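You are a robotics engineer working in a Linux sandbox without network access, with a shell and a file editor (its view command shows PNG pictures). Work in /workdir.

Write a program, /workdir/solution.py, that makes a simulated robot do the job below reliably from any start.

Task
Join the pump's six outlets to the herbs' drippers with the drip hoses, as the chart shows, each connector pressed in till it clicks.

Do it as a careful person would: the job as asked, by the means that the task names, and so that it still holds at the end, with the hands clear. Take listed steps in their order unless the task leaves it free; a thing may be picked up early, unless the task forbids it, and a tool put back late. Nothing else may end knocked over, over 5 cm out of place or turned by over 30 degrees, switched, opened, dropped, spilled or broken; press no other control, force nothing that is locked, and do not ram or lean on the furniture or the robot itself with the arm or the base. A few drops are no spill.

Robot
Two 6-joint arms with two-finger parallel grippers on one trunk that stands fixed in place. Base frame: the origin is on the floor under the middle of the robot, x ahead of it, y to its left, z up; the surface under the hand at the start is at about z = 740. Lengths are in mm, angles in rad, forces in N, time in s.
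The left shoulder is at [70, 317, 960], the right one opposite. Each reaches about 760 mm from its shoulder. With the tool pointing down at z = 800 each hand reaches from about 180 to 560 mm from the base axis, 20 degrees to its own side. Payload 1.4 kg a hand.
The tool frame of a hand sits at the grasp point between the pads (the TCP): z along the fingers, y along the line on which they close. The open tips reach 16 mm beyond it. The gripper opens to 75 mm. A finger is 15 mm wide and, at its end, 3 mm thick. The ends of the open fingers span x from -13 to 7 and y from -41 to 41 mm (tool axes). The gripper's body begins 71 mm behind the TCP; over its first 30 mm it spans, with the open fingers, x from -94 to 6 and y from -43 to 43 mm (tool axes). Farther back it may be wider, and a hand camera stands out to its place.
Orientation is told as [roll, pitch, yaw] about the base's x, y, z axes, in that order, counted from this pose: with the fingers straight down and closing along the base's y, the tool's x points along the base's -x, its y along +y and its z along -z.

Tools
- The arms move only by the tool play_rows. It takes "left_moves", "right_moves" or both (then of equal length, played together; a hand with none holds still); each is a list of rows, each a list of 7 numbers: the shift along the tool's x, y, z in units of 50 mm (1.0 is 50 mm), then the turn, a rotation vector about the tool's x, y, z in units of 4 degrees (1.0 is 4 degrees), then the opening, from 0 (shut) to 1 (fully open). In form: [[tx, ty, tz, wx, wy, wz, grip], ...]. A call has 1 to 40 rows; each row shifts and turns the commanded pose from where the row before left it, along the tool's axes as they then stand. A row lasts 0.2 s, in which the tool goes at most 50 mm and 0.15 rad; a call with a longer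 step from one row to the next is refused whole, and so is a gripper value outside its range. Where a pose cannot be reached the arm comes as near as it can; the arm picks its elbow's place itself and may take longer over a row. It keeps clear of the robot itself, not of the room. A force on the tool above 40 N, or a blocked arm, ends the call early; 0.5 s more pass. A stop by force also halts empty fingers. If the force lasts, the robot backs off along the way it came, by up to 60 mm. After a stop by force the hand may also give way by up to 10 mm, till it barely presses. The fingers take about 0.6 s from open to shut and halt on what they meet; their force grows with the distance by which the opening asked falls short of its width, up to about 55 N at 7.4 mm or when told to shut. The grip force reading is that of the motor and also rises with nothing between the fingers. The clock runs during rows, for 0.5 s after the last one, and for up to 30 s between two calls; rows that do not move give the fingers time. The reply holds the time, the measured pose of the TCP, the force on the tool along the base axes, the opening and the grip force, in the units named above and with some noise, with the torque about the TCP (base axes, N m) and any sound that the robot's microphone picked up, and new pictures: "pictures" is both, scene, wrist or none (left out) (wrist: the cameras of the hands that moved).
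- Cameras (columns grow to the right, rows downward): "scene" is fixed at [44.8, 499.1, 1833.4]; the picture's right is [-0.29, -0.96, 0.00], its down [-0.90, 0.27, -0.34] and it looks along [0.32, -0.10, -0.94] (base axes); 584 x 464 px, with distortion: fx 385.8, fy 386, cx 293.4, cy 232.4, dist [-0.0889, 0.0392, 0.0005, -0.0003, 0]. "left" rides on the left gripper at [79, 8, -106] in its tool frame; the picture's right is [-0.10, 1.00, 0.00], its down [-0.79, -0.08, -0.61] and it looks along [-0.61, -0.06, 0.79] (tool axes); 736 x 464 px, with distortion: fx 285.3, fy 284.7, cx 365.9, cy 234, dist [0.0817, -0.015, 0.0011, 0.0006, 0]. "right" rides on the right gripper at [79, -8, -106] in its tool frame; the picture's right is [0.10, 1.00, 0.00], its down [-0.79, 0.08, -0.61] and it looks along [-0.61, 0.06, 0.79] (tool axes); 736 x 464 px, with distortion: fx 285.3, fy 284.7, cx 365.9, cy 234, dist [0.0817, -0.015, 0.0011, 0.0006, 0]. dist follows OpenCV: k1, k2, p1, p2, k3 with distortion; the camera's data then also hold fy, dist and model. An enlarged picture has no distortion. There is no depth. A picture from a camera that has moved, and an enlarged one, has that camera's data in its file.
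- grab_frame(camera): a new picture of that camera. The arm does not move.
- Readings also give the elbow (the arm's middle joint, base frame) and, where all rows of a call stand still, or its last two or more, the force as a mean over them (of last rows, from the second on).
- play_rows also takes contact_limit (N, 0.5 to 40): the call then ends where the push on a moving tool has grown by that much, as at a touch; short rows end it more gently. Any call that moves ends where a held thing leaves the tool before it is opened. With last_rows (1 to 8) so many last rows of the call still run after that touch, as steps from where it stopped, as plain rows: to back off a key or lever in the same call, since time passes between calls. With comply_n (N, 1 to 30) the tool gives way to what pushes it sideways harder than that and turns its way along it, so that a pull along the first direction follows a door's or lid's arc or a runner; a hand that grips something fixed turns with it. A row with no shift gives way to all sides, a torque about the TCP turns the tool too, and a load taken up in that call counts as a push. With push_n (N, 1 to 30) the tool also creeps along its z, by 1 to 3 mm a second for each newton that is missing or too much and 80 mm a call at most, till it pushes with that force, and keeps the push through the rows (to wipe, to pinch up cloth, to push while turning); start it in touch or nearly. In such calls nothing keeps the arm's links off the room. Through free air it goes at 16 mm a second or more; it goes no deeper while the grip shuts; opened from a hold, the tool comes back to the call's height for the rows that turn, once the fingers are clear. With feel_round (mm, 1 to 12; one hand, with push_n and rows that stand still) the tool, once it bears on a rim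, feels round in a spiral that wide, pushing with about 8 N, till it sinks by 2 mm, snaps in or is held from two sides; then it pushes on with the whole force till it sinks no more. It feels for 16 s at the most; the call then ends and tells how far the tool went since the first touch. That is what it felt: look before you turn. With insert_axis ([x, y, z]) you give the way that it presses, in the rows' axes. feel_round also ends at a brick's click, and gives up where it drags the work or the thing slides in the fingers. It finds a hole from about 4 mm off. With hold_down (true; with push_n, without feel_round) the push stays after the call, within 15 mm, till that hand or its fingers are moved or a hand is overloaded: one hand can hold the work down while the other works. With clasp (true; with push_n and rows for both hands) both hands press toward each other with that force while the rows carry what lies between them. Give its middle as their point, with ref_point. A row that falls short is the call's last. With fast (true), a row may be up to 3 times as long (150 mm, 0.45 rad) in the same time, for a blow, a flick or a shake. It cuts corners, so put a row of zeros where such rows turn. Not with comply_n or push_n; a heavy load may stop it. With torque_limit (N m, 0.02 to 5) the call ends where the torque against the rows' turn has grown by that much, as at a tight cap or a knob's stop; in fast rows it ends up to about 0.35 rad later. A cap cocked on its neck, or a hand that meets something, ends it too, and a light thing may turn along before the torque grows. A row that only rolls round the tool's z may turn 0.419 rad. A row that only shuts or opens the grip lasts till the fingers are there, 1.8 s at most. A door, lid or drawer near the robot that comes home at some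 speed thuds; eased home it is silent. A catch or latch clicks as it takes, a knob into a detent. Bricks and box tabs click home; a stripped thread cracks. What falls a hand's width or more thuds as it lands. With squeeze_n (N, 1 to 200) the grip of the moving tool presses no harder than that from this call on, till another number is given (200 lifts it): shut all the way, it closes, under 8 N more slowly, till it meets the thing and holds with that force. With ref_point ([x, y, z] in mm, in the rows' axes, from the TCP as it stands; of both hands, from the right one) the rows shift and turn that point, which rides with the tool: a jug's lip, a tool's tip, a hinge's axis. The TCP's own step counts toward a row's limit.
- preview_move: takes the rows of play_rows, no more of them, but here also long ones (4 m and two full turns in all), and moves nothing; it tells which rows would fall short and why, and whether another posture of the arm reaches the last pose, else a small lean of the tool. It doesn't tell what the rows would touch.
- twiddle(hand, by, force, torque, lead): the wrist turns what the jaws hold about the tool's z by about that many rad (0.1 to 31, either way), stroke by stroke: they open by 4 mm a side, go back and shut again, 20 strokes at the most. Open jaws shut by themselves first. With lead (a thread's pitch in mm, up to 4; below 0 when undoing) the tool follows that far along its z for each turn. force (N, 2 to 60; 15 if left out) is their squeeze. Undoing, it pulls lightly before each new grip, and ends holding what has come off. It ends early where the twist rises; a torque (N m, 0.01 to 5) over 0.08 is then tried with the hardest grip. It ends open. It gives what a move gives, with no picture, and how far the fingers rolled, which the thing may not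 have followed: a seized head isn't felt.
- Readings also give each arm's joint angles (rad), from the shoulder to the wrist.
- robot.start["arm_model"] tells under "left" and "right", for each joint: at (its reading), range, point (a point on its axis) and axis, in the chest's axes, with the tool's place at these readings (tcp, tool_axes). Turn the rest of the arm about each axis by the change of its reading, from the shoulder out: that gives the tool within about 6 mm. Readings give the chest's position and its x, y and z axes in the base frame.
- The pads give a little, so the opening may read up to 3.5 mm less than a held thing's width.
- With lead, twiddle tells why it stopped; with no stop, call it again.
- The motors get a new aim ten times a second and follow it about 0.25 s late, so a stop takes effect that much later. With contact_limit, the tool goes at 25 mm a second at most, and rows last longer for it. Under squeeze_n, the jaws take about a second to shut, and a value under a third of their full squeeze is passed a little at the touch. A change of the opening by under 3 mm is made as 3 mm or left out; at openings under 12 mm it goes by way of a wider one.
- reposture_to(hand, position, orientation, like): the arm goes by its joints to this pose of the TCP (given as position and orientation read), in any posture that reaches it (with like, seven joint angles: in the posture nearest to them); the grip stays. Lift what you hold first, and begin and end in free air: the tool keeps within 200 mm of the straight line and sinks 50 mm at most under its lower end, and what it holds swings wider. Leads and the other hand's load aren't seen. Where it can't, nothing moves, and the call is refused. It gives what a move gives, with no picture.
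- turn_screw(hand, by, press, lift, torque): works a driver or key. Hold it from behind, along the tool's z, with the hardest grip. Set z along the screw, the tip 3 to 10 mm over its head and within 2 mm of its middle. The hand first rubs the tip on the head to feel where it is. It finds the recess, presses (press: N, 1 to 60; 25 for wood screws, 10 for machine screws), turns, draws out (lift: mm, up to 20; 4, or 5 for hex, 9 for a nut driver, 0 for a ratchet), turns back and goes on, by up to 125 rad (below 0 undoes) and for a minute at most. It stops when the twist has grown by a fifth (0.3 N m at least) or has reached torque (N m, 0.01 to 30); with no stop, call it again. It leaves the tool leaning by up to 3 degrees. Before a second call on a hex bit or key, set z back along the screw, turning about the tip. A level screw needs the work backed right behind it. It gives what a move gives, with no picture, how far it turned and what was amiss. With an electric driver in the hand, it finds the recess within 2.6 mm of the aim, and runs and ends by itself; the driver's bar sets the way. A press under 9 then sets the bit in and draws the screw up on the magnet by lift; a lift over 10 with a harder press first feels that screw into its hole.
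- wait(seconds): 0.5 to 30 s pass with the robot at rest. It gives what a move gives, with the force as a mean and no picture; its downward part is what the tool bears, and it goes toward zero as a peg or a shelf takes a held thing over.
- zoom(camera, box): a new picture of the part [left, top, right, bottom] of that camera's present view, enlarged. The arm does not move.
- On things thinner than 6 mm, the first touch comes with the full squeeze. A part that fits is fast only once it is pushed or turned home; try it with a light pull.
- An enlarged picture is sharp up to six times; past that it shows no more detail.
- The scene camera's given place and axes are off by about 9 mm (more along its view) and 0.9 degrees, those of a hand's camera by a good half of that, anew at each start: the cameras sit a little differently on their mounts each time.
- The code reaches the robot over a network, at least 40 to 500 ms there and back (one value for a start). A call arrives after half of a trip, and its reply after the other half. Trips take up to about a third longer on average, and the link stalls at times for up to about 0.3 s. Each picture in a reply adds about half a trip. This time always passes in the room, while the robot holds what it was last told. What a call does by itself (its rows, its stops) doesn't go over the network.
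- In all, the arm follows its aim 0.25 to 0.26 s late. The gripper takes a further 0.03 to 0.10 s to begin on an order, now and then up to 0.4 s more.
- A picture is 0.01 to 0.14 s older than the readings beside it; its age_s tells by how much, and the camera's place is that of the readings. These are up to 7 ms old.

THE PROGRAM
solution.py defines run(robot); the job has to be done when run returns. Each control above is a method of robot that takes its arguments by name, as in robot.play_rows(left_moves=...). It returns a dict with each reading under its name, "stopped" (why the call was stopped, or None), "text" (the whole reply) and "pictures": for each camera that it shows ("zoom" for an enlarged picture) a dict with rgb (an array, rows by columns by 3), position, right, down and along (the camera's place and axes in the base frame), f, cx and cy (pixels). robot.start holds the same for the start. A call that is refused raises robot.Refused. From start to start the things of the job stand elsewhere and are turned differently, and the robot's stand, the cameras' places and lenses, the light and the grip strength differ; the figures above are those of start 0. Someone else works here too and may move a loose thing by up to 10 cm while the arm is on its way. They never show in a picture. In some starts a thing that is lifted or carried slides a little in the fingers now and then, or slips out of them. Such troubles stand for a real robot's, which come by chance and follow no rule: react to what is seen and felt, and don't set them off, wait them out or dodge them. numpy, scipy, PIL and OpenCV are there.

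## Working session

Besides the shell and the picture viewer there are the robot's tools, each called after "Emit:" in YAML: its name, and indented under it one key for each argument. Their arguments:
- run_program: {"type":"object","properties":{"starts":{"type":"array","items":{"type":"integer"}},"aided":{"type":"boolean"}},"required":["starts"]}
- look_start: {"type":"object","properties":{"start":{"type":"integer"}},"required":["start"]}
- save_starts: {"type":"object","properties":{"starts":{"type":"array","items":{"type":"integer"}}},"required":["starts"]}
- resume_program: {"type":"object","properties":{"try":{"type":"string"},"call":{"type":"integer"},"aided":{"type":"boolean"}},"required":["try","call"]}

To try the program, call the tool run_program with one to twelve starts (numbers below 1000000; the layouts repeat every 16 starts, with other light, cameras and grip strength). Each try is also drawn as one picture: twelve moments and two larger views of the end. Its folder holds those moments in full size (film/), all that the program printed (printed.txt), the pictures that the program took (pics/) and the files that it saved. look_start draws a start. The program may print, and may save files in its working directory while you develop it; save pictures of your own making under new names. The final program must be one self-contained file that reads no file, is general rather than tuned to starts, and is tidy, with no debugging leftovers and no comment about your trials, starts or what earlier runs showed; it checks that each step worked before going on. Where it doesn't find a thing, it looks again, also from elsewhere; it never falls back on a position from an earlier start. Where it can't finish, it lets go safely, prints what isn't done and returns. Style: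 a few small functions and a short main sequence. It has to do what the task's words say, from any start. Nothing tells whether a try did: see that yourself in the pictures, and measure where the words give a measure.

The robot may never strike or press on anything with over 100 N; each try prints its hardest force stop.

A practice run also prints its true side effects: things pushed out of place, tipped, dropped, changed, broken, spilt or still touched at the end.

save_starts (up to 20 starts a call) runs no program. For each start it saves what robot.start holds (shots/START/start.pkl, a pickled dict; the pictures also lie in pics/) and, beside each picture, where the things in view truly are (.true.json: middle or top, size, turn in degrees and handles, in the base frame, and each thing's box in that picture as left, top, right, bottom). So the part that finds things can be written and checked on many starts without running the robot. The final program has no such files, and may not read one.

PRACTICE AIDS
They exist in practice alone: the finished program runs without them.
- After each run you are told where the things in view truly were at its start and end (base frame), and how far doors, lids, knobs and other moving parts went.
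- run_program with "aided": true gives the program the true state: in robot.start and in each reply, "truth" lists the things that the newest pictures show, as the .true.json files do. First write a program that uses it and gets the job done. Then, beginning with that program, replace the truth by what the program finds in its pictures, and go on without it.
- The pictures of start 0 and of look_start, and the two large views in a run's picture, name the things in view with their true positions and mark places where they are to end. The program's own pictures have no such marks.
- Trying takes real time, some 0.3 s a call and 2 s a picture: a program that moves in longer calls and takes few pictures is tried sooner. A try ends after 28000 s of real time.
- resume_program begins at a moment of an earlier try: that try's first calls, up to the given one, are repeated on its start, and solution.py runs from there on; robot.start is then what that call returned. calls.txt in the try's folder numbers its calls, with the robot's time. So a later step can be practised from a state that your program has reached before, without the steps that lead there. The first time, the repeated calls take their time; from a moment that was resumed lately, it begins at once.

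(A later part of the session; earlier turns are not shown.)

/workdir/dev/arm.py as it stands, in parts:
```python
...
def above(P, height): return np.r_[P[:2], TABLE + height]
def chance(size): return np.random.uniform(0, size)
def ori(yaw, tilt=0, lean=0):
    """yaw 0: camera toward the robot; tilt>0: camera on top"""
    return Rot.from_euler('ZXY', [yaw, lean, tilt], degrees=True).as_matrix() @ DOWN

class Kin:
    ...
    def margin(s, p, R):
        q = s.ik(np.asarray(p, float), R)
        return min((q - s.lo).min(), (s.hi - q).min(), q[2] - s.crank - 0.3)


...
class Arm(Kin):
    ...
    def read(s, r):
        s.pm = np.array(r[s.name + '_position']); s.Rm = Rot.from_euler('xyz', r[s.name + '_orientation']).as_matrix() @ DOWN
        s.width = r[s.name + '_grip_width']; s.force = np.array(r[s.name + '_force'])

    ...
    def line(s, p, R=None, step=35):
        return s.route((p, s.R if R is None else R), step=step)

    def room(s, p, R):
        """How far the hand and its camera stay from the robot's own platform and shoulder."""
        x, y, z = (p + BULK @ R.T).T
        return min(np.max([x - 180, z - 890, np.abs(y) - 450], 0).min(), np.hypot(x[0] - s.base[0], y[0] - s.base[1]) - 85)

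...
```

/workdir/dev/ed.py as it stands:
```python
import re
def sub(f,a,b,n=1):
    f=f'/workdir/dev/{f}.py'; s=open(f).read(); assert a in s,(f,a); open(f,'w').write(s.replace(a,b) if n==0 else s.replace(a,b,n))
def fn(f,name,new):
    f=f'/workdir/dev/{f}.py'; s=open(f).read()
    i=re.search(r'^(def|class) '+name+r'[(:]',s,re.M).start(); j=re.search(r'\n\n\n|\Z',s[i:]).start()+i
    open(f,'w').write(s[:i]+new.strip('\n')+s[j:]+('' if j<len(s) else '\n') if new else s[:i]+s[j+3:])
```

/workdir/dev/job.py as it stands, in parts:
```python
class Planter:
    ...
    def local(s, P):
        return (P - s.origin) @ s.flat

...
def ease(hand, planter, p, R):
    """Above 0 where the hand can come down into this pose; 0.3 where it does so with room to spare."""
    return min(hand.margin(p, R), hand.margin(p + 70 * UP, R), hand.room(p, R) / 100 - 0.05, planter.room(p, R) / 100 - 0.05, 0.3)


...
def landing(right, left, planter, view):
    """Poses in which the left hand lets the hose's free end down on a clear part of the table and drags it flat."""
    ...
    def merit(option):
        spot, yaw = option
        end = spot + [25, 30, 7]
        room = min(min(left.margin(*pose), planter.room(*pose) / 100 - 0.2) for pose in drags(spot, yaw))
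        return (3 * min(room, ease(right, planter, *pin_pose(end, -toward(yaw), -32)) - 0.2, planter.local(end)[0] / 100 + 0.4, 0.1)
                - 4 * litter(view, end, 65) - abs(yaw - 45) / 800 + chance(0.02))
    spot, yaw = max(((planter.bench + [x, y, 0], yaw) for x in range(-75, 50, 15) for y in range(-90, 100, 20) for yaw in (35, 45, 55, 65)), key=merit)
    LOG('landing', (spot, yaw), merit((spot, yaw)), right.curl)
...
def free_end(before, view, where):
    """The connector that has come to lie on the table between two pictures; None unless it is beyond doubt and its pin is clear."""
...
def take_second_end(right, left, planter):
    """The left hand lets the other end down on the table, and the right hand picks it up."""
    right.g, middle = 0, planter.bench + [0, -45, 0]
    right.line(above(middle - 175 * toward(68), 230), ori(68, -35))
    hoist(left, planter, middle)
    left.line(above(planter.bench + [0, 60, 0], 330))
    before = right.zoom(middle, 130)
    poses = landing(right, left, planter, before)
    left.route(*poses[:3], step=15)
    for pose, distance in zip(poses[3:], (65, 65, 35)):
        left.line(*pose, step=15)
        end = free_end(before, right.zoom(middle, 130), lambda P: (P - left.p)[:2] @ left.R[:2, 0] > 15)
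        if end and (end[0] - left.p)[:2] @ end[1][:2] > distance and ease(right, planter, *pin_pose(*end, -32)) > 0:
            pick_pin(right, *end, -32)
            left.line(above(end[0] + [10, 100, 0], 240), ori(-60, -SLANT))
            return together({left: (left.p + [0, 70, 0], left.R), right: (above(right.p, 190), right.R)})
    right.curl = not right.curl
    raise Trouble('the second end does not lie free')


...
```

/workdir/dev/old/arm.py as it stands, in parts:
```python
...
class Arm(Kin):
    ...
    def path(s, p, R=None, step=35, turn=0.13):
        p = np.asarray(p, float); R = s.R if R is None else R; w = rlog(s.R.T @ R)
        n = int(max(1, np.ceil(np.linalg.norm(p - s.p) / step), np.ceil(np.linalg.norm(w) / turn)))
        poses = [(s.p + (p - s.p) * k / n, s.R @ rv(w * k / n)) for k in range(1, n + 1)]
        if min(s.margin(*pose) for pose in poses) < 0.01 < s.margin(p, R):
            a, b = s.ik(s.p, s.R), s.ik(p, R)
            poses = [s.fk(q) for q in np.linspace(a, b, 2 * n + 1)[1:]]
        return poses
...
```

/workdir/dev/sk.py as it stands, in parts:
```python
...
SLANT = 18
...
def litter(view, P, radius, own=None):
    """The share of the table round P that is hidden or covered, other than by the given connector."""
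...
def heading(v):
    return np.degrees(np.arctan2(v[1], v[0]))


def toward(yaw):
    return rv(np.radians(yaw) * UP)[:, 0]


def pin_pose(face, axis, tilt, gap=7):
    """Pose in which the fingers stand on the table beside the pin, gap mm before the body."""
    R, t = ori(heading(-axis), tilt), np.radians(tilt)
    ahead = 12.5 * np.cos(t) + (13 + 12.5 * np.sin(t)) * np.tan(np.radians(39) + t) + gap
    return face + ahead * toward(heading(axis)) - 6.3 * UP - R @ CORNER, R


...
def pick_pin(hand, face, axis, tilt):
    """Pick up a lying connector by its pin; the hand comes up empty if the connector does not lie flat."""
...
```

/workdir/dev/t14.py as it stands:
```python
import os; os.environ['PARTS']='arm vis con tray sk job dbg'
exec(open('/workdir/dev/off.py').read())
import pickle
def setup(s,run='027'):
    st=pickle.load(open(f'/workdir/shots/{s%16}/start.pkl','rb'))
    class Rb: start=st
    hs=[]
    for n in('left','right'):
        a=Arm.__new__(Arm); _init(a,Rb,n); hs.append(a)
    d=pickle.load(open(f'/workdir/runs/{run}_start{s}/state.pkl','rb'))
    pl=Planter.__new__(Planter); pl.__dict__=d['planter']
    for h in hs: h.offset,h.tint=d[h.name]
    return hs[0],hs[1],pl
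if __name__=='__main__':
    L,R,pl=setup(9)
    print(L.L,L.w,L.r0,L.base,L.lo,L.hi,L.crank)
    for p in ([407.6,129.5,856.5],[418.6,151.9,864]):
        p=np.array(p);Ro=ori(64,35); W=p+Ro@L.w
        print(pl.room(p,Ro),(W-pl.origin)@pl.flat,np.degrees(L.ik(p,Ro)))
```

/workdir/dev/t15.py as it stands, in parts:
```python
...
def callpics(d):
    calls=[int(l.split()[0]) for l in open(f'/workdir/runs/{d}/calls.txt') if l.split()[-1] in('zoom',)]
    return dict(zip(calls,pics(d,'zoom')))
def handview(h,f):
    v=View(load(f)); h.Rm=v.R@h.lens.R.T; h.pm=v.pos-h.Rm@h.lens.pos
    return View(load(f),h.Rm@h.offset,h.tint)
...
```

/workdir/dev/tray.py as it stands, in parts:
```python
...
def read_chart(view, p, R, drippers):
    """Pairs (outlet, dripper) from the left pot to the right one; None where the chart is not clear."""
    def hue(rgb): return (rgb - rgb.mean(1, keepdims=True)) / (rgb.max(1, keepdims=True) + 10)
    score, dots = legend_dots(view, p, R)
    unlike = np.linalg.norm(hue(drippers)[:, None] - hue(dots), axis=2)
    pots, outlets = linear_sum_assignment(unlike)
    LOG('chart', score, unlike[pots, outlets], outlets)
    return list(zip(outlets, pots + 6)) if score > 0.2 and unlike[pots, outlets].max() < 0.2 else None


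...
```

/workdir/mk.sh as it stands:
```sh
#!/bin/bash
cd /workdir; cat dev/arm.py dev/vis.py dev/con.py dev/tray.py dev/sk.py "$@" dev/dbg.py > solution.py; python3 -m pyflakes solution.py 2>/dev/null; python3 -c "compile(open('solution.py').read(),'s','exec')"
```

```bash
cd /workdir && cat > dev/t32.py <<'E'
import sys; sys.argv=sys.argv[:1]
exec(open('/workdir/dev/t15.py').read())
for s in (16,20,22,24,26,30,31):
    left,right,planter=setup(s,'039')
    print(s,planter.origin,heading(planter.flat[:,0]),planter.bench)
    def drags(spot, yaw):
        return [(above(spot + drag * toward(yaw), height), ori(yaw, 35)) for drag, height in ((45, 120), (120, 105), (145, 115), (170, 125))]
    for x in (-75,-30,0):
      for y in (-90,-130):
        for yaw in (45,55,65):
            spot=planter.bench+[x,y,0]; end=spot+[25,15,7]
            print('  ',spot[:2],yaw,'Lm',np.array([left.margin(*p) for p in drags(spot,yaw)]),'room',np.array([planter.room(*p) for p in drags(spot,yaw)]).round(),'ease',np.array([ease(right,planter,*pin_pose(end-[d,0,0],-toward(yaw),-32)) for d in (0,45)]),'edge',planter.local(end)[0].round())
E
python3 dev/t32.py | cut -c1-150
```

```text
16 [311.46 332.97 740.  ] -6.217342230056551 [330.   -67.93 740.  ]
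   [ 255.   -157.93] 45 Lm [0.46 0.44 0.35 0.25] room [124.  77.  57.  38.] ease [-0.17 -0.62] edge 20.0
   [ 255.   -157.93] 55 Lm [0.24 0.45 0.53 0.57] room [125.  60.  38.  19.] ease [ 0.04 -0.41] edge 20.0
   [ 255.   -157.93] 65 Lm [0.01 0.23 0.31 0.39] room [121.  50.  27.  22.] ease [ 0.27 -0.17] edge 20.0
   [ 255.   -197.93] 45 Lm [0.39 0.39 0.3  0.2 ] room [163. 106.  97.  78.] ease [-0.17 -0.62] edge 25.0
   [ 255.   -197.93] 55 Lm [0.17 0.37 0.43 0.5 ] room [153. 100.  78.  56.] ease [ 0.04 -0.41] edge 25.0
   [ 255.   -197.93] 65 Lm [-0.06  0.13  0.21  0.28] room [148.  90.  66.  43.] ease [ 0.27 -0.17] edge 25.0
   [ 300.   -157.93] 45 Lm [ 0.36  0.2   0.08 -0.3 ] room [121.  72.  53.  33.] ease [ 0.28 -0.17] edge 65.0
   [ 300.   -157.93] 55 Lm [0.33 0.53 0.48 0.4 ] room [121.  55.  33.  19.] ease [0.3  0.04] edge 65.0
   [ 300.   -157.93] 65 Lm [0.1  0.31 0.38 0.45] room [116.  45.  22.  19.] ease [0.3  0.27] edge 65.0
   [ 300.   -197.93] 45 Lm [ 0.05 -0.3  -0.3  -0.3 ] room [158. 106.  92.  73.] ease [ 0.28 -0.17] edge 69.0
   [ 300.   -197.93] 55 Lm [0.26 0.44 0.46 0.38] room [148.  95.  73.  51.] ease [0.3  0.04] edge 69.0
   [ 300.   -197.93] 65 Lm [0.03 0.21 0.28 0.35] room [143.  85.  61.  38.] ease [0.3  0.27] edge 69.0
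   [ 330.   -157.93] 45 Lm [ 0.05 -0.3  -0.3  -0.3 ] room [121.  69.  49.  30.] ease [0.3  0.13] edge 95.0
   [ 330.   -157.93] 55 Lm [0.38 0.43 0.34 0.25] room [118.  52.  30.  19.] ease [0.3 0.3] edge 95.0
   [ 330.   -157.93] 65 Lm [0.15 0.35 0.42 0.49] room [113.  42.  18.  19.] ease [0.3 0.3] edge 95.0
   [ 330.   -197.93] 45 Lm [-0.3 -0.3 -0.3 -0.3] room [155. 106.  89.  70.] ease [0.3  0.13] edge 99.0
   [ 330.   -197.93] 55 Lm [0.31 0.32 0.26 0.17] room [145.  92.  70.  48.] ease [0.3 0.3] edge 99.0
   [ 330.   -197.93] 65 Lm [0.08 0.26 0.33 0.39] room [139.  82.  58.  35.] ease [0.3 0.3] edge 99.0
20 [306.92 346.88 740.  ] -0.20809270726119325 [335.46 -53.22 740.  ]
   [ 260.46 -143.22] 45 Lm [0.5  0.43 0.34 0.24] room [128.  86.  69.  51.] ease [-0.11 -0.56] edge -20.0
   [ 260.46 -143.22] 55 Lm [0.28 0.5  0.57 0.54] room [127.  66.  45.  24.] ease [ 0.1  -0.35] edge -20.0
   [ 260.46 -143.22] 65 Lm [0.05 0.28 0.36 0.44] room [120.  51.  29.  25.] ease [ 0.29 -0.11] edge -20.0
   [ 260.46 -183.22] 45 Lm [0.43 0.39 0.29 0.19] room [168. 115. 109.  91.] ease [-0.11 -0.56] edge -20.0
   [ 260.46 -183.22] 55 Lm [0.21 0.41 0.48 0.55] room [155. 106.  85.  64.] ease [ 0.1  -0.35] edge -20.0
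   [ 260.46 -183.22] 65 Lm [-0.02  0.18  0.25  0.33] room [146.  91.  69.  46.] ease [ 0.29 -0.11] edge -20.0
   [ 305.46 -143.22] 45 Lm [ 0.36  0.2   0.07 -0.3 ] room [128.  86.  68.  51.] ease [ 0.3  -0.11] edge 25.0
   [ 305.46 -143.22] 55 Lm [0.37 0.55 0.46 0.37] room [121.  65.  45.  24.] ease [0.3 0.1] edge 25.0
   [ 305.46 -143.22] 65 Lm [0.14 0.35 0.42 0.5 ] room [119.  51.  29.  19.] ease [0.3  0.29] edge 25.0
   [ 305.46 -183.22] 45 Lm [ 0.14 -0.17 -0.3  -0.3 ] room [168. 115. 108.  91.] ease [ 0.3  -0.11] edge 25.0
   [ 305.46 -183.22] 55 Lm [0.29 0.48 0.45 0.36] room [155. 105.  85.  64.] ease [0.3 0.1] edge 25.0
   [ 305.46 -183.22] 65 Lm [0.06 0.26 0.32 0.4 ] room [146.  91.  69.  46.] ease [0.3  0.29] edge 25.0
   [ 335.46 -143.22] 45 Lm [ 0.12 -0.3  -0.3  -0.3 ] room [128.  86.  68.  51.] ease [0.3  0.19] edge 55.0
   [ 335.46 -143.22] 55 Lm [0.42 0.41 0.32 0.22] room [121.  65.  45.  24.] ease [0.3 0.3] edge 55.0
   [ 335.46 -143.22] 65 Lm [0.19 0.39 0.46 0.53] room [119.  51.  28.  19.] ease [0.3 0.3] edge 55.0
   [ 335.46 -183.22] 45 Lm [-0.3 -0.3 -0.3 -0.3] room [168. 115. 108.  91.] ease [0.3  0.19] edge 55.0
   [ 335.46 -183.22] 55 Lm [0.34 0.34 0.28 0.18] room [155. 105.  85.  64.] ease [0.3 0.3] edge 55.0
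   [ 335.46 -183.22] 65 Lm [0.12 0.3  0.37 0.43] room [146.  91.  68.  46.] ease [0.3 0.3] edge 55.0
22 [249.73 386.68 740.  ] -2.1745805570553665 [330.   -14.17 740.  ]
   [ 255.   -104.17] 45 Lm [0.57 0.47 0.38 0.28] room [125.  82.  63.  45.] ease [-0.17 -0.62] edge 48.0
   [ 255.   -104.17] 55 Lm [0.36 0.59 0.63 0.54] room [121.  62.  41.  20.] ease [ 0.04 -0.41] edge 48.0
   [ 255.   -104.17] 65 Lm [0.13 0.37 0.46 0.55] room [119.  50.  26.  19.] ease [ 0.27 -0.17] edge 48.0
   [ 255.   -144.17] 45 Lm [0.49 0.45 0.36 0.26] room [165. 110. 103.  85.] ease [-0.17 -0.62] edge 50.0
   [ 255.   -144.17] 55 Lm [0.27 0.49 0.56 0.56] room [153. 102.  81.  60.] ease [ 0.04 -0.41] edge 50.0
   [ 255.   -144.17] 65 Lm [0.04 0.26 0.34 0.43] room [145.  89.  66.  43.] ease [ 0.27 -0.17] edge 50.0
   [ 300.   -104.17] 45 Lm [0.43 0.28 0.17 0.04] room [124.  80.  62.  43.] ease [ 0.28 -0.17] edge 93.0
   [ 300.   -104.17] 55 Lm [0.44 0.57 0.48 0.39] room [121.  61.  40.  19.] ease [0.3  0.04] edge 93.0
   [ 300.   -104.17] 65 Lm [0.22 0.45 0.52 0.6 ] room [117.  48.  25.  19.] ease [0.3  0.27] edge 93.0
   [ 300.   -144.17] 45 Lm [ 0.39  0.23  0.11 -0.05] room [164. 109. 102.  83.] ease [ 0.28 -0.17] edge 95.0
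   [ 300.   -144.17] 55 Lm [0.35 0.56 0.49 0.4 ] room [151. 100.  79.  58.] ease [0.3  0.04] edge 95.0
   [ 300.   -144.17] 65 Lm [0.13 0.34 0.41 0.49] room [144.  88.  65.  42.] ease [0.3  0.27] edge 95.0
   [ 330.   -104.17] 45 Lm [ 0.3   0.09 -0.1  -0.3 ] room [123.  79.  61.  42.] ease [0.3  0.13] edge 123.0
   [ 330.   -104.17] 55 Lm [0.49 0.45 0.36 0.26] room [121.  59.  38.  19.] ease [0.3 0.3] edge 123.0
   [ 330.   -104.17] 65 Lm [0.27 0.49 0.56 0.56] room [116.  47.  24.  19.] ease [0.3 0.3] edge 123.0
   [ 330.   -144.17] 45 Lm [ 0.2 -0.3 -0.3 -0.3] room [163. 108.  89.  71.] ease [0.3  0.13] edge 125.0
   [ 330.   -144.17] 55 Lm [0.4  0.44 0.35 0.26] room [150.  99.  78.  57.] ease [0.3 0.3] edge 125.0
   [ 330.   -144.17] 65 Lm [0.18 0.38 0.45 0.52] room [143.  87.  64.  41.] ease [0.3 0.3] edge 125.0
24 [307.18 351.12 740.  ] -5.019957718892186 [330.   -49.97 740.  ]
   [ 255.   -139.97] 45 Lm [0.5  0.46 0.36 0.27] room [125.  79.  60.  41.] ease [-0.17 -0.62] edge 15.0
   [ 255.   -139.97] 55 Lm [0.28 0.5  0.57 0.56] room [126.  61.  40.  19.] ease [ 0.04 -0.41] edge 15.0
   [ 255.   -139.97] 65 Lm [0.05 0.27 0.36 0.44] room [121.  51.  27.  22.] ease [ 0.27 -0.17] edge 15.0
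   [ 255.   -179.97] 45 Lm [0.42 0.42 0.33 0.23] room [165. 107. 100.  81.] ease [-0.17 -0.62] edge 18.0
   [ 255.   -179.97] 55 Lm [0.2  0.41 0.47 0.55] room [153. 101.  80.  58.] ease [ 0.04 -0.41] edge 18.0
   [ 255.   -179.97] 65 Lm [-0.03  0.17  0.25  0.33] room [148.  91.  67.  44.] ease [ 0.27 -0.17] edge 18.0
   [ 300.   -139.97] 45 Lm [ 0.39  0.24  0.12 -0.03] room [121.  75.  56.  37.] ease [ 0.28 -0.17] edge 59.0
   [ 300.   -139.97] 55 Lm [0.36 0.57 0.49 0.4 ] room [121.  57.  36.  19.] ease [0.3  0.04] edge 59.0
   [ 300.   -139.97] 65 Lm [0.14 0.35 0.43 0.5 ] room [117.  47.  23.  19.] ease [0.3  0.27] edge 59.0
   [ 300.   -179.97] 45 Lm [ 0.24  0.04 -0.3  -0.3 ] room [161. 106.  96.  77.] ease [ 0.28 -0.17] edge 63.0
   [ 300.   -179.97] 55 Lm [0.29 0.48 0.48 0.39] room [150.  97.  76.  54.] ease [0.3  0.04] edge 63.0
   [ 300.   -179.97] 65 Lm [0.06 0.25 0.32 0.4 ] room [144.  87.  63.  40.] ease [0.3  0.27] edge 63.0
   [ 330.   -139.97] 45 Lm [ 0.23 -0.3  -0.3  -0.3 ] room [121.  72.  53.  34.] ease [0.3  0.13] edge 89.0
   [ 330.   -139.97] 55 Lm [0.41 0.44 0.35 0.26] room [120.  55.  33.  19.] ease [0.3 0.3] edge 89.0
   [ 330.   -139.97] 65 Lm [0.19 0.39 0.47 0.54] room [115.  44.  21.  19.] ease [0.3 0.3] edge 89.0
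   [ 330.   -179.97] 45 Lm [-0.3 -0.3 -0.3 -0.3] room [158. 106.  93.  74.] ease [0.3  0.13] edge 93.0
   [ 330.   -179.97] 55 Lm [0.34 0.41 0.32 0.23] room [147.  95.  73.  51.] ease [0.3 0.3] edge 93.0
   [ 330.   -179.97] 65 Lm [0.11 0.3  0.37 0.44] room [141.  84.  60.  37.] ease [0.3 0.3] edge 93.0
26 [317.15 290.41 740.  ] -1.2801460609876603 [ 338.21 -110.16  740.  ]
   [ 263.21 -200.16] 45 Lm [0.41 0.34 0.24 0.13] room [128.  85.  67.  49.] ease [-0.09 -0.54] edge -18.0
   [ 263.21 -200.16] 55 Lm [0.18 0.38 0.44 0.51] room [127.  65.  44.  23.] ease [ 0.13 -0.32] edge -18.0
   [ 263.21 -200.16] 65 Lm [-0.04  0.15  0.22  0.29] room [120.  52.  29.  26.] ease [ 0.3  -0.09] edge -18.0
   [ 263.21 -240.16] 45 Lm [-0.   -0.05 -0.3  -0.3 ] room [168. 114. 107.  89.] ease [-0.09 -0.54] edge -17.0
   [ 263.21 -240.16] 55 Lm [0.12 0.3  0.36 0.43] room [155. 105.  84.  63.] ease [ 0.13 -0.32] edge -17.0
   [ 263.21 -240.16] 65 Lm [-0.1   0.07  0.13  0.19] room [147.  92.  69.  46.] ease [ 0.3  -0.09] edge -17.0
   [ 308.21 -200.16] 45 Lm [-0.3 -0.3 -0.3 -0.3] room [127.  84.  66.  48.] ease [ 0.3  -0.09] edge 27.0
   [ 308.21 -200.16] 55 Lm [0.27 0.45 0.42 0.34] room [121.  64.  43.  22.] ease [0.3  0.13] edge 27.0
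   [ 308.21 -200.16] 65 Lm [0.04 0.22 0.29 0.36] room [119.  51.  28.  19.] ease [0.3 0.3] edge 27.0
   [ 308.21 -240.16] 45 Lm [-0.3 -0.3 -0.3 -0.3] room [167. 113. 106.  88.] ease [ 0.3  -0.09] edge 28.0
   [ 308.21 -240.16] 55 Lm [0.15 0.27 0.23 0.18] room [154. 104.  83.  62.] ease [0.3  0.13] edge 28.0
   [ 308.21 -240.16] 65 Lm [-0.02  0.14  0.21  0.27] room [146.  91.  68.  45.] ease [0.3 0.3] edge 28.0
   [ 338.21 -200.16] 45 Lm [-0.3 -0.3 -0.3 -0.3] room [126.  83.  65.  47.] ease [0.3  0.21] edge 57.0
   [ 338.21 -200.16] 55 Lm [ 0.2   0.2   0.12 -0.01] room [121.  63.  43.  22.] ease [0.3 0.3] edge 57.0
   [ 338.21 -200.16] 65 Lm [0.09 0.27 0.33 0.4 ] room [119.  50.  27.  19.] ease [0.3 0.3] edge 57.0
   [ 338.21 -240.16] 45 Lm [-0.3 -0.3 -0.3 -0.3] room [166. 112. 105.  87.] ease [0.3  0.21] edge 58.0
   [ 338.21 -240.16] 55 Lm [-0.3 -0.3 -0.3 -0.3] room [153. 103.  83.  62.] ease [0.3 0.3] edge 58.0
   [ 338.21 -240.16] 65 Lm [0.03 0.19 0.25 0.31] room [145.  90.  67.  44.] ease [0.3 0.3] edge 58.0
30 [306.88 341.82 740.  ] -1.0720819094609484 [330.   -58.67 740.  ]
   [ 255.   -148.67] 45 Lm [0.48 0.45 0.36 0.26] room [128.  85.  67.  49.] ease [-0.17 -0.62] edge -18.0
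   [ 255.   -148.67] 55 Lm [0.26 0.48 0.55 0.56] room [127.  65.  44.  24.] ease [ 0.04 -0.41] edge -18.0
   [ 255.   -148.67] 65 Lm [0.03 0.25 0.33 0.41] room [120.  52.  29.  26.] ease [ 0.27 -0.17] edge -18.0
   [ 255.   -188.67] 45 Lm [0.41 0.41 0.31 0.21] room [168. 114. 107.  89.] ease [-0.17 -0.62] edge -17.0
   [ 255.   -188.67] 55 Lm [0.19 0.39 0.46 0.52] room [155. 105.  84.  64.] ease [ 0.04 -0.41] edge -17.0
   [ 255.   -188.67] 65 Lm [-0.04  0.15  0.23  0.3 ] room [147.  92.  69.  46.] ease [ 0.27 -0.17] edge -17.0
   [ 300.   -148.67] 45 Lm [ 0.38  0.22  0.1  -0.1 ] room [127.  84.  66.  48.] ease [ 0.28 -0.17] edge 27.0
   [ 300.   -148.67] 55 Lm [0.35 0.55 0.49 0.4 ] room [121.  64.  44.  23.] ease [0.3  0.04] edge 27.0
   [ 300.   -148.67] 65 Lm [0.12 0.33 0.4  0.48] room [119.  51.  28.  19.] ease [0.3  0.27] edge 27.0
   [ 300.   -188.67] 45 Lm [ 0.16 -0.08 -0.3  -0.3 ] room [167. 113. 106.  88.] ease [ 0.28 -0.17] edge 28.0
   [ 300.   -188.67] 55 Lm [0.27 0.46 0.47 0.39] room [154. 104.  84.  63.] ease [0.3  0.04] edge 28.0
   [ 300.   -188.67] 65 Lm [0.05 0.23 0.3  0.37] room [146.  91.  68.  45.] ease [0.3  0.27] edge 28.0
   [ 330.   -148.67] 45 Lm [ 0.16 -0.3  -0.3  -0.3 ] room [127.  84.  66.  48.] ease [0.3  0.13] edge 57.0
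   [ 330.   -148.67] 55 Lm [0.4  0.44 0.35 0.25] room [121.  64.  43.  22.] ease [0.3 0.3] edge 57.0
   [ 330.   -148.67] 65 Lm [0.17 0.37 0.44 0.51] room [119.  50.  27.  19.] ease [0.3 0.3] edge 57.0
   [ 330.   -188.67] 45 Lm [-0.3 -0.3 -0.3 -0.3] room [167. 113. 106.  88.] ease [0.3  0.13] edge 58.0
   [ 330.   -188.67] 55 Lm [0.32 0.37 0.31 0.22] room [154. 104.  83.  62.] ease [0.3 0.3] edge 58.0
   [ 330.   -188.67] 65 Lm [0.1  0.28 0.35 0.41] room [146.  90.  67.  45.] ease [0.3 0.3] edge 58.0
31 [307.88 327.53 740.  ] -2.7886589323154785 [330.   -73.46 740.  ]
   [ 255.   -163.46] 45 Lm [0.45 0.44 0.35 0.25] room [127.  83.  64.  46.] ease [-0.17 -0.62] edge -5.0
   [ 255.   -163.46] 55 Lm [0.23 0.44 0.51 0.57] room [127.  64.  43.  22.] ease [ 0.04 -0.41] edge -5.0
   [ 255.   -163.46] 65 Lm [0.   0.21 0.29 0.37] room [121.  52.  28.  24.] ease [ 0.27 -0.17] edge -5.0
   [ 255.   -203.46] 45 Lm [0.39 0.38 0.29 0.18] room [167. 112. 104.  86.] ease [-0.17 -0.62] edge -3.0
   [ 255.   -203.46] 55 Lm [0.16 0.36 0.42 0.49] room [155. 104.  83.  62.] ease [ 0.04 -0.41] edge -3.0
   [ 255.   -203.46] 65 Lm [-0.07  0.12  0.19  0.27] room [148.  92.  68.  45.] ease [ 0.27 -0.17] edge -3.0
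   [ 300.   -163.46] 45 Lm [ 0.35  0.19  0.03 -0.3 ] room [125.  81.  62.  44.] ease [ 0.28 -0.17] edge 40.0
   [ 300.   -163.46] 55 Lm [0.32 0.51 0.48 0.4 ] room [121.  62.  41.  19.] ease [0.3  0.04] edge 40.0
   [ 300.   -163.46] 65 Lm [0.09 0.29 0.37 0.44] room [119.  49.  26.  19.] ease [0.3  0.27] edge 40.0
   [ 300.   -203.46] 45 Lm [-0.04 -0.3  -0.3  -0.3 ] room [165. 109. 102.  84.] ease [ 0.28 -0.17] edge 42.0
   [ 300.   -203.46] 55 Lm [0.25 0.43 0.46 0.38] room [153. 102.  81.  59.] ease [0.3  0.04] edge 42.0
   [ 300.   -203.46] 65 Lm [0.02 0.2  0.27 0.34] room [146.  89.  66.  43.] ease [0.3  0.27] edge 42.0
   [ 330.   -163.46] 45 Lm [-0.02 -0.3  -0.3  -0.3 ] room [124.  79.  61.  42.] ease [0.3  0.13] edge 70.0
   [ 330.   -163.46] 55 Lm [0.37 0.43 0.34 0.24] room [121.  60.  39.  19.] ease [0.3 0.3] edge 70.0
   [ 330.   -163.46] 65 Lm [0.14 0.34 0.41 0.48] room [117.  48.  25.  19.] ease [0.3 0.3] edge 70.0
   [ 330.   -203.46] 45 Lm [-0.3 -0.3 -0.3 -0.3] room [163. 108. 101.  82.] ease [0.3  0.13] edge 72.0
   [ 330.   -203.46] 55 Lm [0.27 0.29 0.22 0.13] room [151. 100.  79.  58.] ease [0.3 0.3] edge 72.0
   [ 330.   -203.46] 65 Lm [0.07 0.25 0.32 0.38] room [144.  88.  65.  42.] ease [0.3 0.3] edge 72.0
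```

```bash
cd /workdir && cat > /tmp/e.py <<'E'
import sys; sys.path.insert(0,'/workdir/dev')
from ed import *
sub('job','''        end = spot + [25, 30, 7]
        room = min(min(left.margin(*pose), planter.room(*pose) / 100 - 0.2) for pose in drags(spot, yaw))
        return (3 * min(room, ease(right, planter, *pin_pose(end, -toward(yaw), -32)) - 0.2, planter.local(end)[0] / 100 + 0.4, 0.1)
                - 4 * litter(view, end, 65) - abs(yaw - 45) / 800 + chance(0.02))
''','''        end, nearest = spot + [25, 25, 7], spot + [-20, 25, 7]
        room = min(min(left.margin(*pose), planter.room(*pose) / 100 - 0.08) for pose in drags(spot, yaw))
        return (3 * min(room, ease(right, planter, *pin_pose(nearest, -toward(yaw), -32)) / 2, planter.local(nearest)[0] / 100 + 0.75, 0.1)
                - 4 * litter(view, end, 65) - abs(yaw - 45) / 800 - (spot - planter.bench)[1] / 2000 + chance(0.02))
''')
sub('job','''            pick_pin(right, *end, -32)
            left.line(above(end[0] + [10, 100, 0], 240), ori(-60, -SLANT))
''','''            pick_pin(right, *end, -32)
            if not right.held:
                break
            left.line(above(end[0] + [10, 100, 0], 240), ori(-60, -SLANT))
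''')
sub('tray','score > 0.2 and unlike[pots, outlets].max() < 0.2','score > 0.12 and unlike[pots, outlets].max() < 0.25')
E
python3 /tmp/e.py; cat > dev/t33.py <<'E'
import sys; sys.argv=sys.argv[:1]
exec(open('/workdir/dev/t15.py').read())
def LOG(*a): print('     ',*a)
def DRAW(*a): pass
for s,b,aa in ((16,237,(241,243,245)),(20,112,(116,118,120)),(22,110,(114,116,118)),(27,117,(122,124,126)),(31,111,(114,116,118)),(31,335,()),(26,266,()),(25,116,())):
    left,right,planter=setup(s,'039'); cp=callpics(f'039_start{s}')
    before=handview(right,cp[b]); right.curl=False
    print(s,b); poses=landing(right,left,planter,before)
    for a in [k for k in cp if b<k<b+11][:3]:
        print('   ',a,free_end(before,handview(right,cp[a]),planter.right_of))
E
python3 dev/t33.py | sed 's/array//g; s/  */ /g' | cut -c1-200
```

```text
16 237
 landing (([ 345. , -157.93, 740. ]), 55) 0.3496284164128875 False
 seen (([ 185.2 , -124.13, 754.38]), ([-0.59, -0.81, -0.05])) 0.5223966 [(309, 0), (282, 0)]
 241 None
 seen (([ 183.5 , -123.35, 755.42]), ([-0.56, -0.83, -0.02])) 0.57617265 [(310, 0), (284, 0)]
 243 None
 seen (([ 192.36, -101.6 , 753.01]), ([-0.55, -0.84, 0.01])) 0.20201273 [(291, 0), (275, 0)]
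 245 None
20 112
 landing (([ 350.46, -143.22, 740. ]), 55) 0.3328421884350091 False
 seen (([ 255.25, -153.82, 744.43]), ([-0.58, -0.81, -0.04])) 0.0019562626 [(237, 0), (212, 0), (274, 0), (229, 0)]
 116 (([ 255.25, -153.82, 744.43]), ([-0.58, -0.81, -0.04]))
 seen (([ 257.79, -153.93, 742.72]), ([-0.59, -0.8 , -0.06])) 0.0004902422 [(235, 0), (210, 0), (273, 0), (226, 0)]
 118 (([ 257.79, -153.93, 742.72]), ([-0.59, -0.8 , -0.06]))
 seen (([ 272.66, -138.88, 741.02]), ([-0.57, -0.82, 0. ])) 9.0204565e-05 [(214, 0), (197, 0), (252, 0), (215, 0)]
 120 (([ 272.66, -138.88, 741.02]), ([-0.57, -0.82, 0. ]))
22 110
 landing (([ 360. , -104.17, 740. ]), 65) 0.24671129864575264 False
 seen (([ 296.75, -126.49, 737.42]), ([-0.96, -0.29, 0.03])) 0.0 [(159, 0), (137, 0), (138, 0), (104, 0)]
 seen (([410.34, 46.37, 769.43]), ([-0.57, -0.82, -0.04])) 0.741065 [(214, 0), (181, 0), (218, 0), (225, 0)]
 seen (([416.67, 57.58, 766.48]), ([-0.59, -0.81, -0.04])) 0.8244384 [(223, 0), (190, 0), (228, 0), (235, 0)]
 114 None
 seen (([ 297.8 , -125.46, 735.41]), ([-0.96, -0.27, 0.06])) 0.0 [(158, 0), (136, 0), (138, 0), (105, 0)]
 116 (([ 297.8 , -125.46, 735.41]), ([-0.96, -0.27, 0.06]))
 seen (([ 318.58, -113.22, 734.4 ]), ([-0.93, -0.35, 0.07])) 0.0 [(141, 0), (116, 0), (145, 0), (116, 0)]
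 118 (([ 318.58, -113.22, 734.4 ]), ([-0.93, -0.35, 0.07]))
27 117
 landing (([ 319.46, -159.41, 740. ]), 55) 0.3391581884600062 False
 seen (([ 316.07, -155.82, 748.94]), ([-0.78, -0.62, -0.09])) 0.0005961345 [(177, 0), (137, 0), (207, 0), (213, 0)]
 122 (([ 316.07, -155.82, 748.94]), ([-0.78, -0.62, -0.09]))
 seen (([ 318.49, -158.02, 748.58]), ([-0.81, -0.59, -0.07])) 0.0 [(174, 0), (135, 0), (206, 0), (212, 0)]
 124 (([ 318.49, -158.02, 748.58]), ([-0.81, -0.59, -0.07]))
 seen (([ 350.22, -136.65, 743.53]), ([-0.7 , -0.71, -0.01])) 0.0 [(150, 0), (99, 0), (168, 0), (174, 0)]
 126 (([ 350.22, -136.65, 743.53]), ([-0.7 , -0.71, -0.01]))
31 111
 landing (([ 315. , -163.46, 740. ]), 55) 0.3285537438570076 False
 seen (([ 281.09, -156.25, 732.8 ]), ([-0.37, -0.93, -0.04])) 0.0 [(209, 0), (224, 0), (208, 0), (159, 0)]
 seen (([365.14, -6.54, 774.86]), ([-0.49, -0.87, -0.03])) 0.8300813 [(157, 0), (77, 0), (195, 0), (121, 0)]
 114 None
 seen (([ 279.5 , -156.24, 734.09]), ([-0.37, -0.93, -0.05])) 0.0 [(211, 0), (225, 0), (210, 0), (161, 0)]
 seen (([368.37, -14.91, 791. ]), ([-0.46, -0.89, -0.03])) 0.11062061 [(158, 0), (94, 0), (192, 0), (121, 0)]
 seen (([391.83, 37.53, 777.31]), ([-0.5 , -0.86, -0.04])) 0.7503553 [(171, 0), (60, 0), (216, 0), (149, 0)]
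 116 None
 seen (([ 292.58, -115. , 729.92]), ([-0.41, -0.91, 0.01])) 0.0 [(189, 0), (182, 0), (199, 0), (138, 0)]
 118 (([ 292.58, -115. , 729.92]), ([-0.41, -0.91, 0.01]))
31 335
 landing (([ 375. , -163.46, 740. ]), 65) 0.1978020156656977 False
 seen (([ 390.49, -161.32, 718.23]), ([-0.84, -0.53, 0.1 ])) 0.004861634 [(113, 0), (123, 0), (101, 0), (95, 1)]
 seen (([329.29, -71.4 , 737.39]), ([-0.63, 0.78, 0.05])) 0.0 [(154, 0), (56, 0), (177, 0), (30, 1)]
 seen (([404.53, -50.43, 789.61]), ([-0.51, -0.86, -0.05])) 0.041557636 [(116, 0), (143, 0), (146, 0), (114, 1)]
 seen (([419.89, -22.59, 782.13]), ([-0.5 , -0.86, -0.03])) 0.42635465 [(115, 0), (165, 0), (154, 0), (136, 1)]
 340 None
 seen (([328.64, -72.49, 738.53]), ([-0.64, 0.77, 0.06])) 0.0 [(155, 0), (55, 0), (177, 0), (29, 1)]
 seen (([419.07, -21.77, 794.14]), ([-0.52, -0.86, -0.04])) 0.30674025 [(124, 0), (169, 0), (161, 0), (141, 1)]
 seen (([439.62, 15.63, 785. ]), ([-0.52, -0.85, -0.02])) 0.5750518 [(136, 0), (203, 0), (180, 0), (175, 1)]
 342 None
 seen (([ 397.88, -155.29, 716.19]), ([-0.71, -0.67, 0.23])) 0.024209337 [(103, 0), (127, 0), (92, 0), (98, 1)]
 seen (([328.63, -72.66, 738.96]), ([-0.64, 0.77, 0.07])) 0.0 [(155, 0), (55, 0), (177, 0), (29, 1)]
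 344 None
26 266
 landing (([ 323.21, -200.16, 740. ]), 55) 0.3394275888262792 False
 seen (([ 256.94, -157.74, 754.79]), ([-0.67, -0.74, -0.09])) 0.0 [(221, 0), (244, 0)]
 270 (([ 256.94, -157.74, 754.79]), ([-0.67, -0.74, -0.09]))
 seen (([ 255.38, -155.06, 753.93]), ([-0.65, -0.76, -0.07])) 0.0 [(222, 0), (246, 0)]
 272 (([ 255.38, -155.06, 753.93]), ([-0.65, -0.76, -0.07]))
 seen (([ 265.94, -137.32, 752.28]), ([-0.64, -0.77, -0.05])) 0.0 [(214, 0), (241, 0)]
 274 (([ 265.94, -137.32, 752.28]), ([-0.64, -0.77, -0.05]))
25 116
 landing (([330. , -95.24, 740. ]), 55) 0.345047402525168 False
 seen (([344.27, -77.8 , 749.34]), ([-0.18, -0.98, -0.07])) 0.0 [(116, 0), (142, 0)]
 119 (([344.27, -77.8 , 749.34]), ([-0.18, -0.98, -0.07]))
 seen (([344.58, -61.13, 749.18]), ([-0.21, -0.98, -0.04])) 0.0 [(117, 0), (146, 0)]
 121 (([344.58, -61.13, 749.18]), ([-0.21, -0.98, -0.04]))
 seen (([334.47, -37.89, 750.46]), ([-0.26, -0.96, -0.06])) 0.023795964 [(131, 0), (163, 0)]
 123 (([334.47, -37.89, 750.46]), ([-0.26, -0.96, -0.06]))
numpy/_core/fromnumeric.py:3860: RuntimeWarning: Mean of empty slice.
  return _methods._mean(a, axis=axis, dtype=dtype,
numpy/_core/_methods.py:144: RuntimeWarning: invalid value encountered in scalar divide
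  ret = ret.dtype.type(ret / rcount)
```

```bash
cd /workdir && ./mk.sh dev/job.py && cp dev/job.py dev/old/job40.py && cp dev/sk.py dev/old/sk40.py
```

```text
(no output)
```

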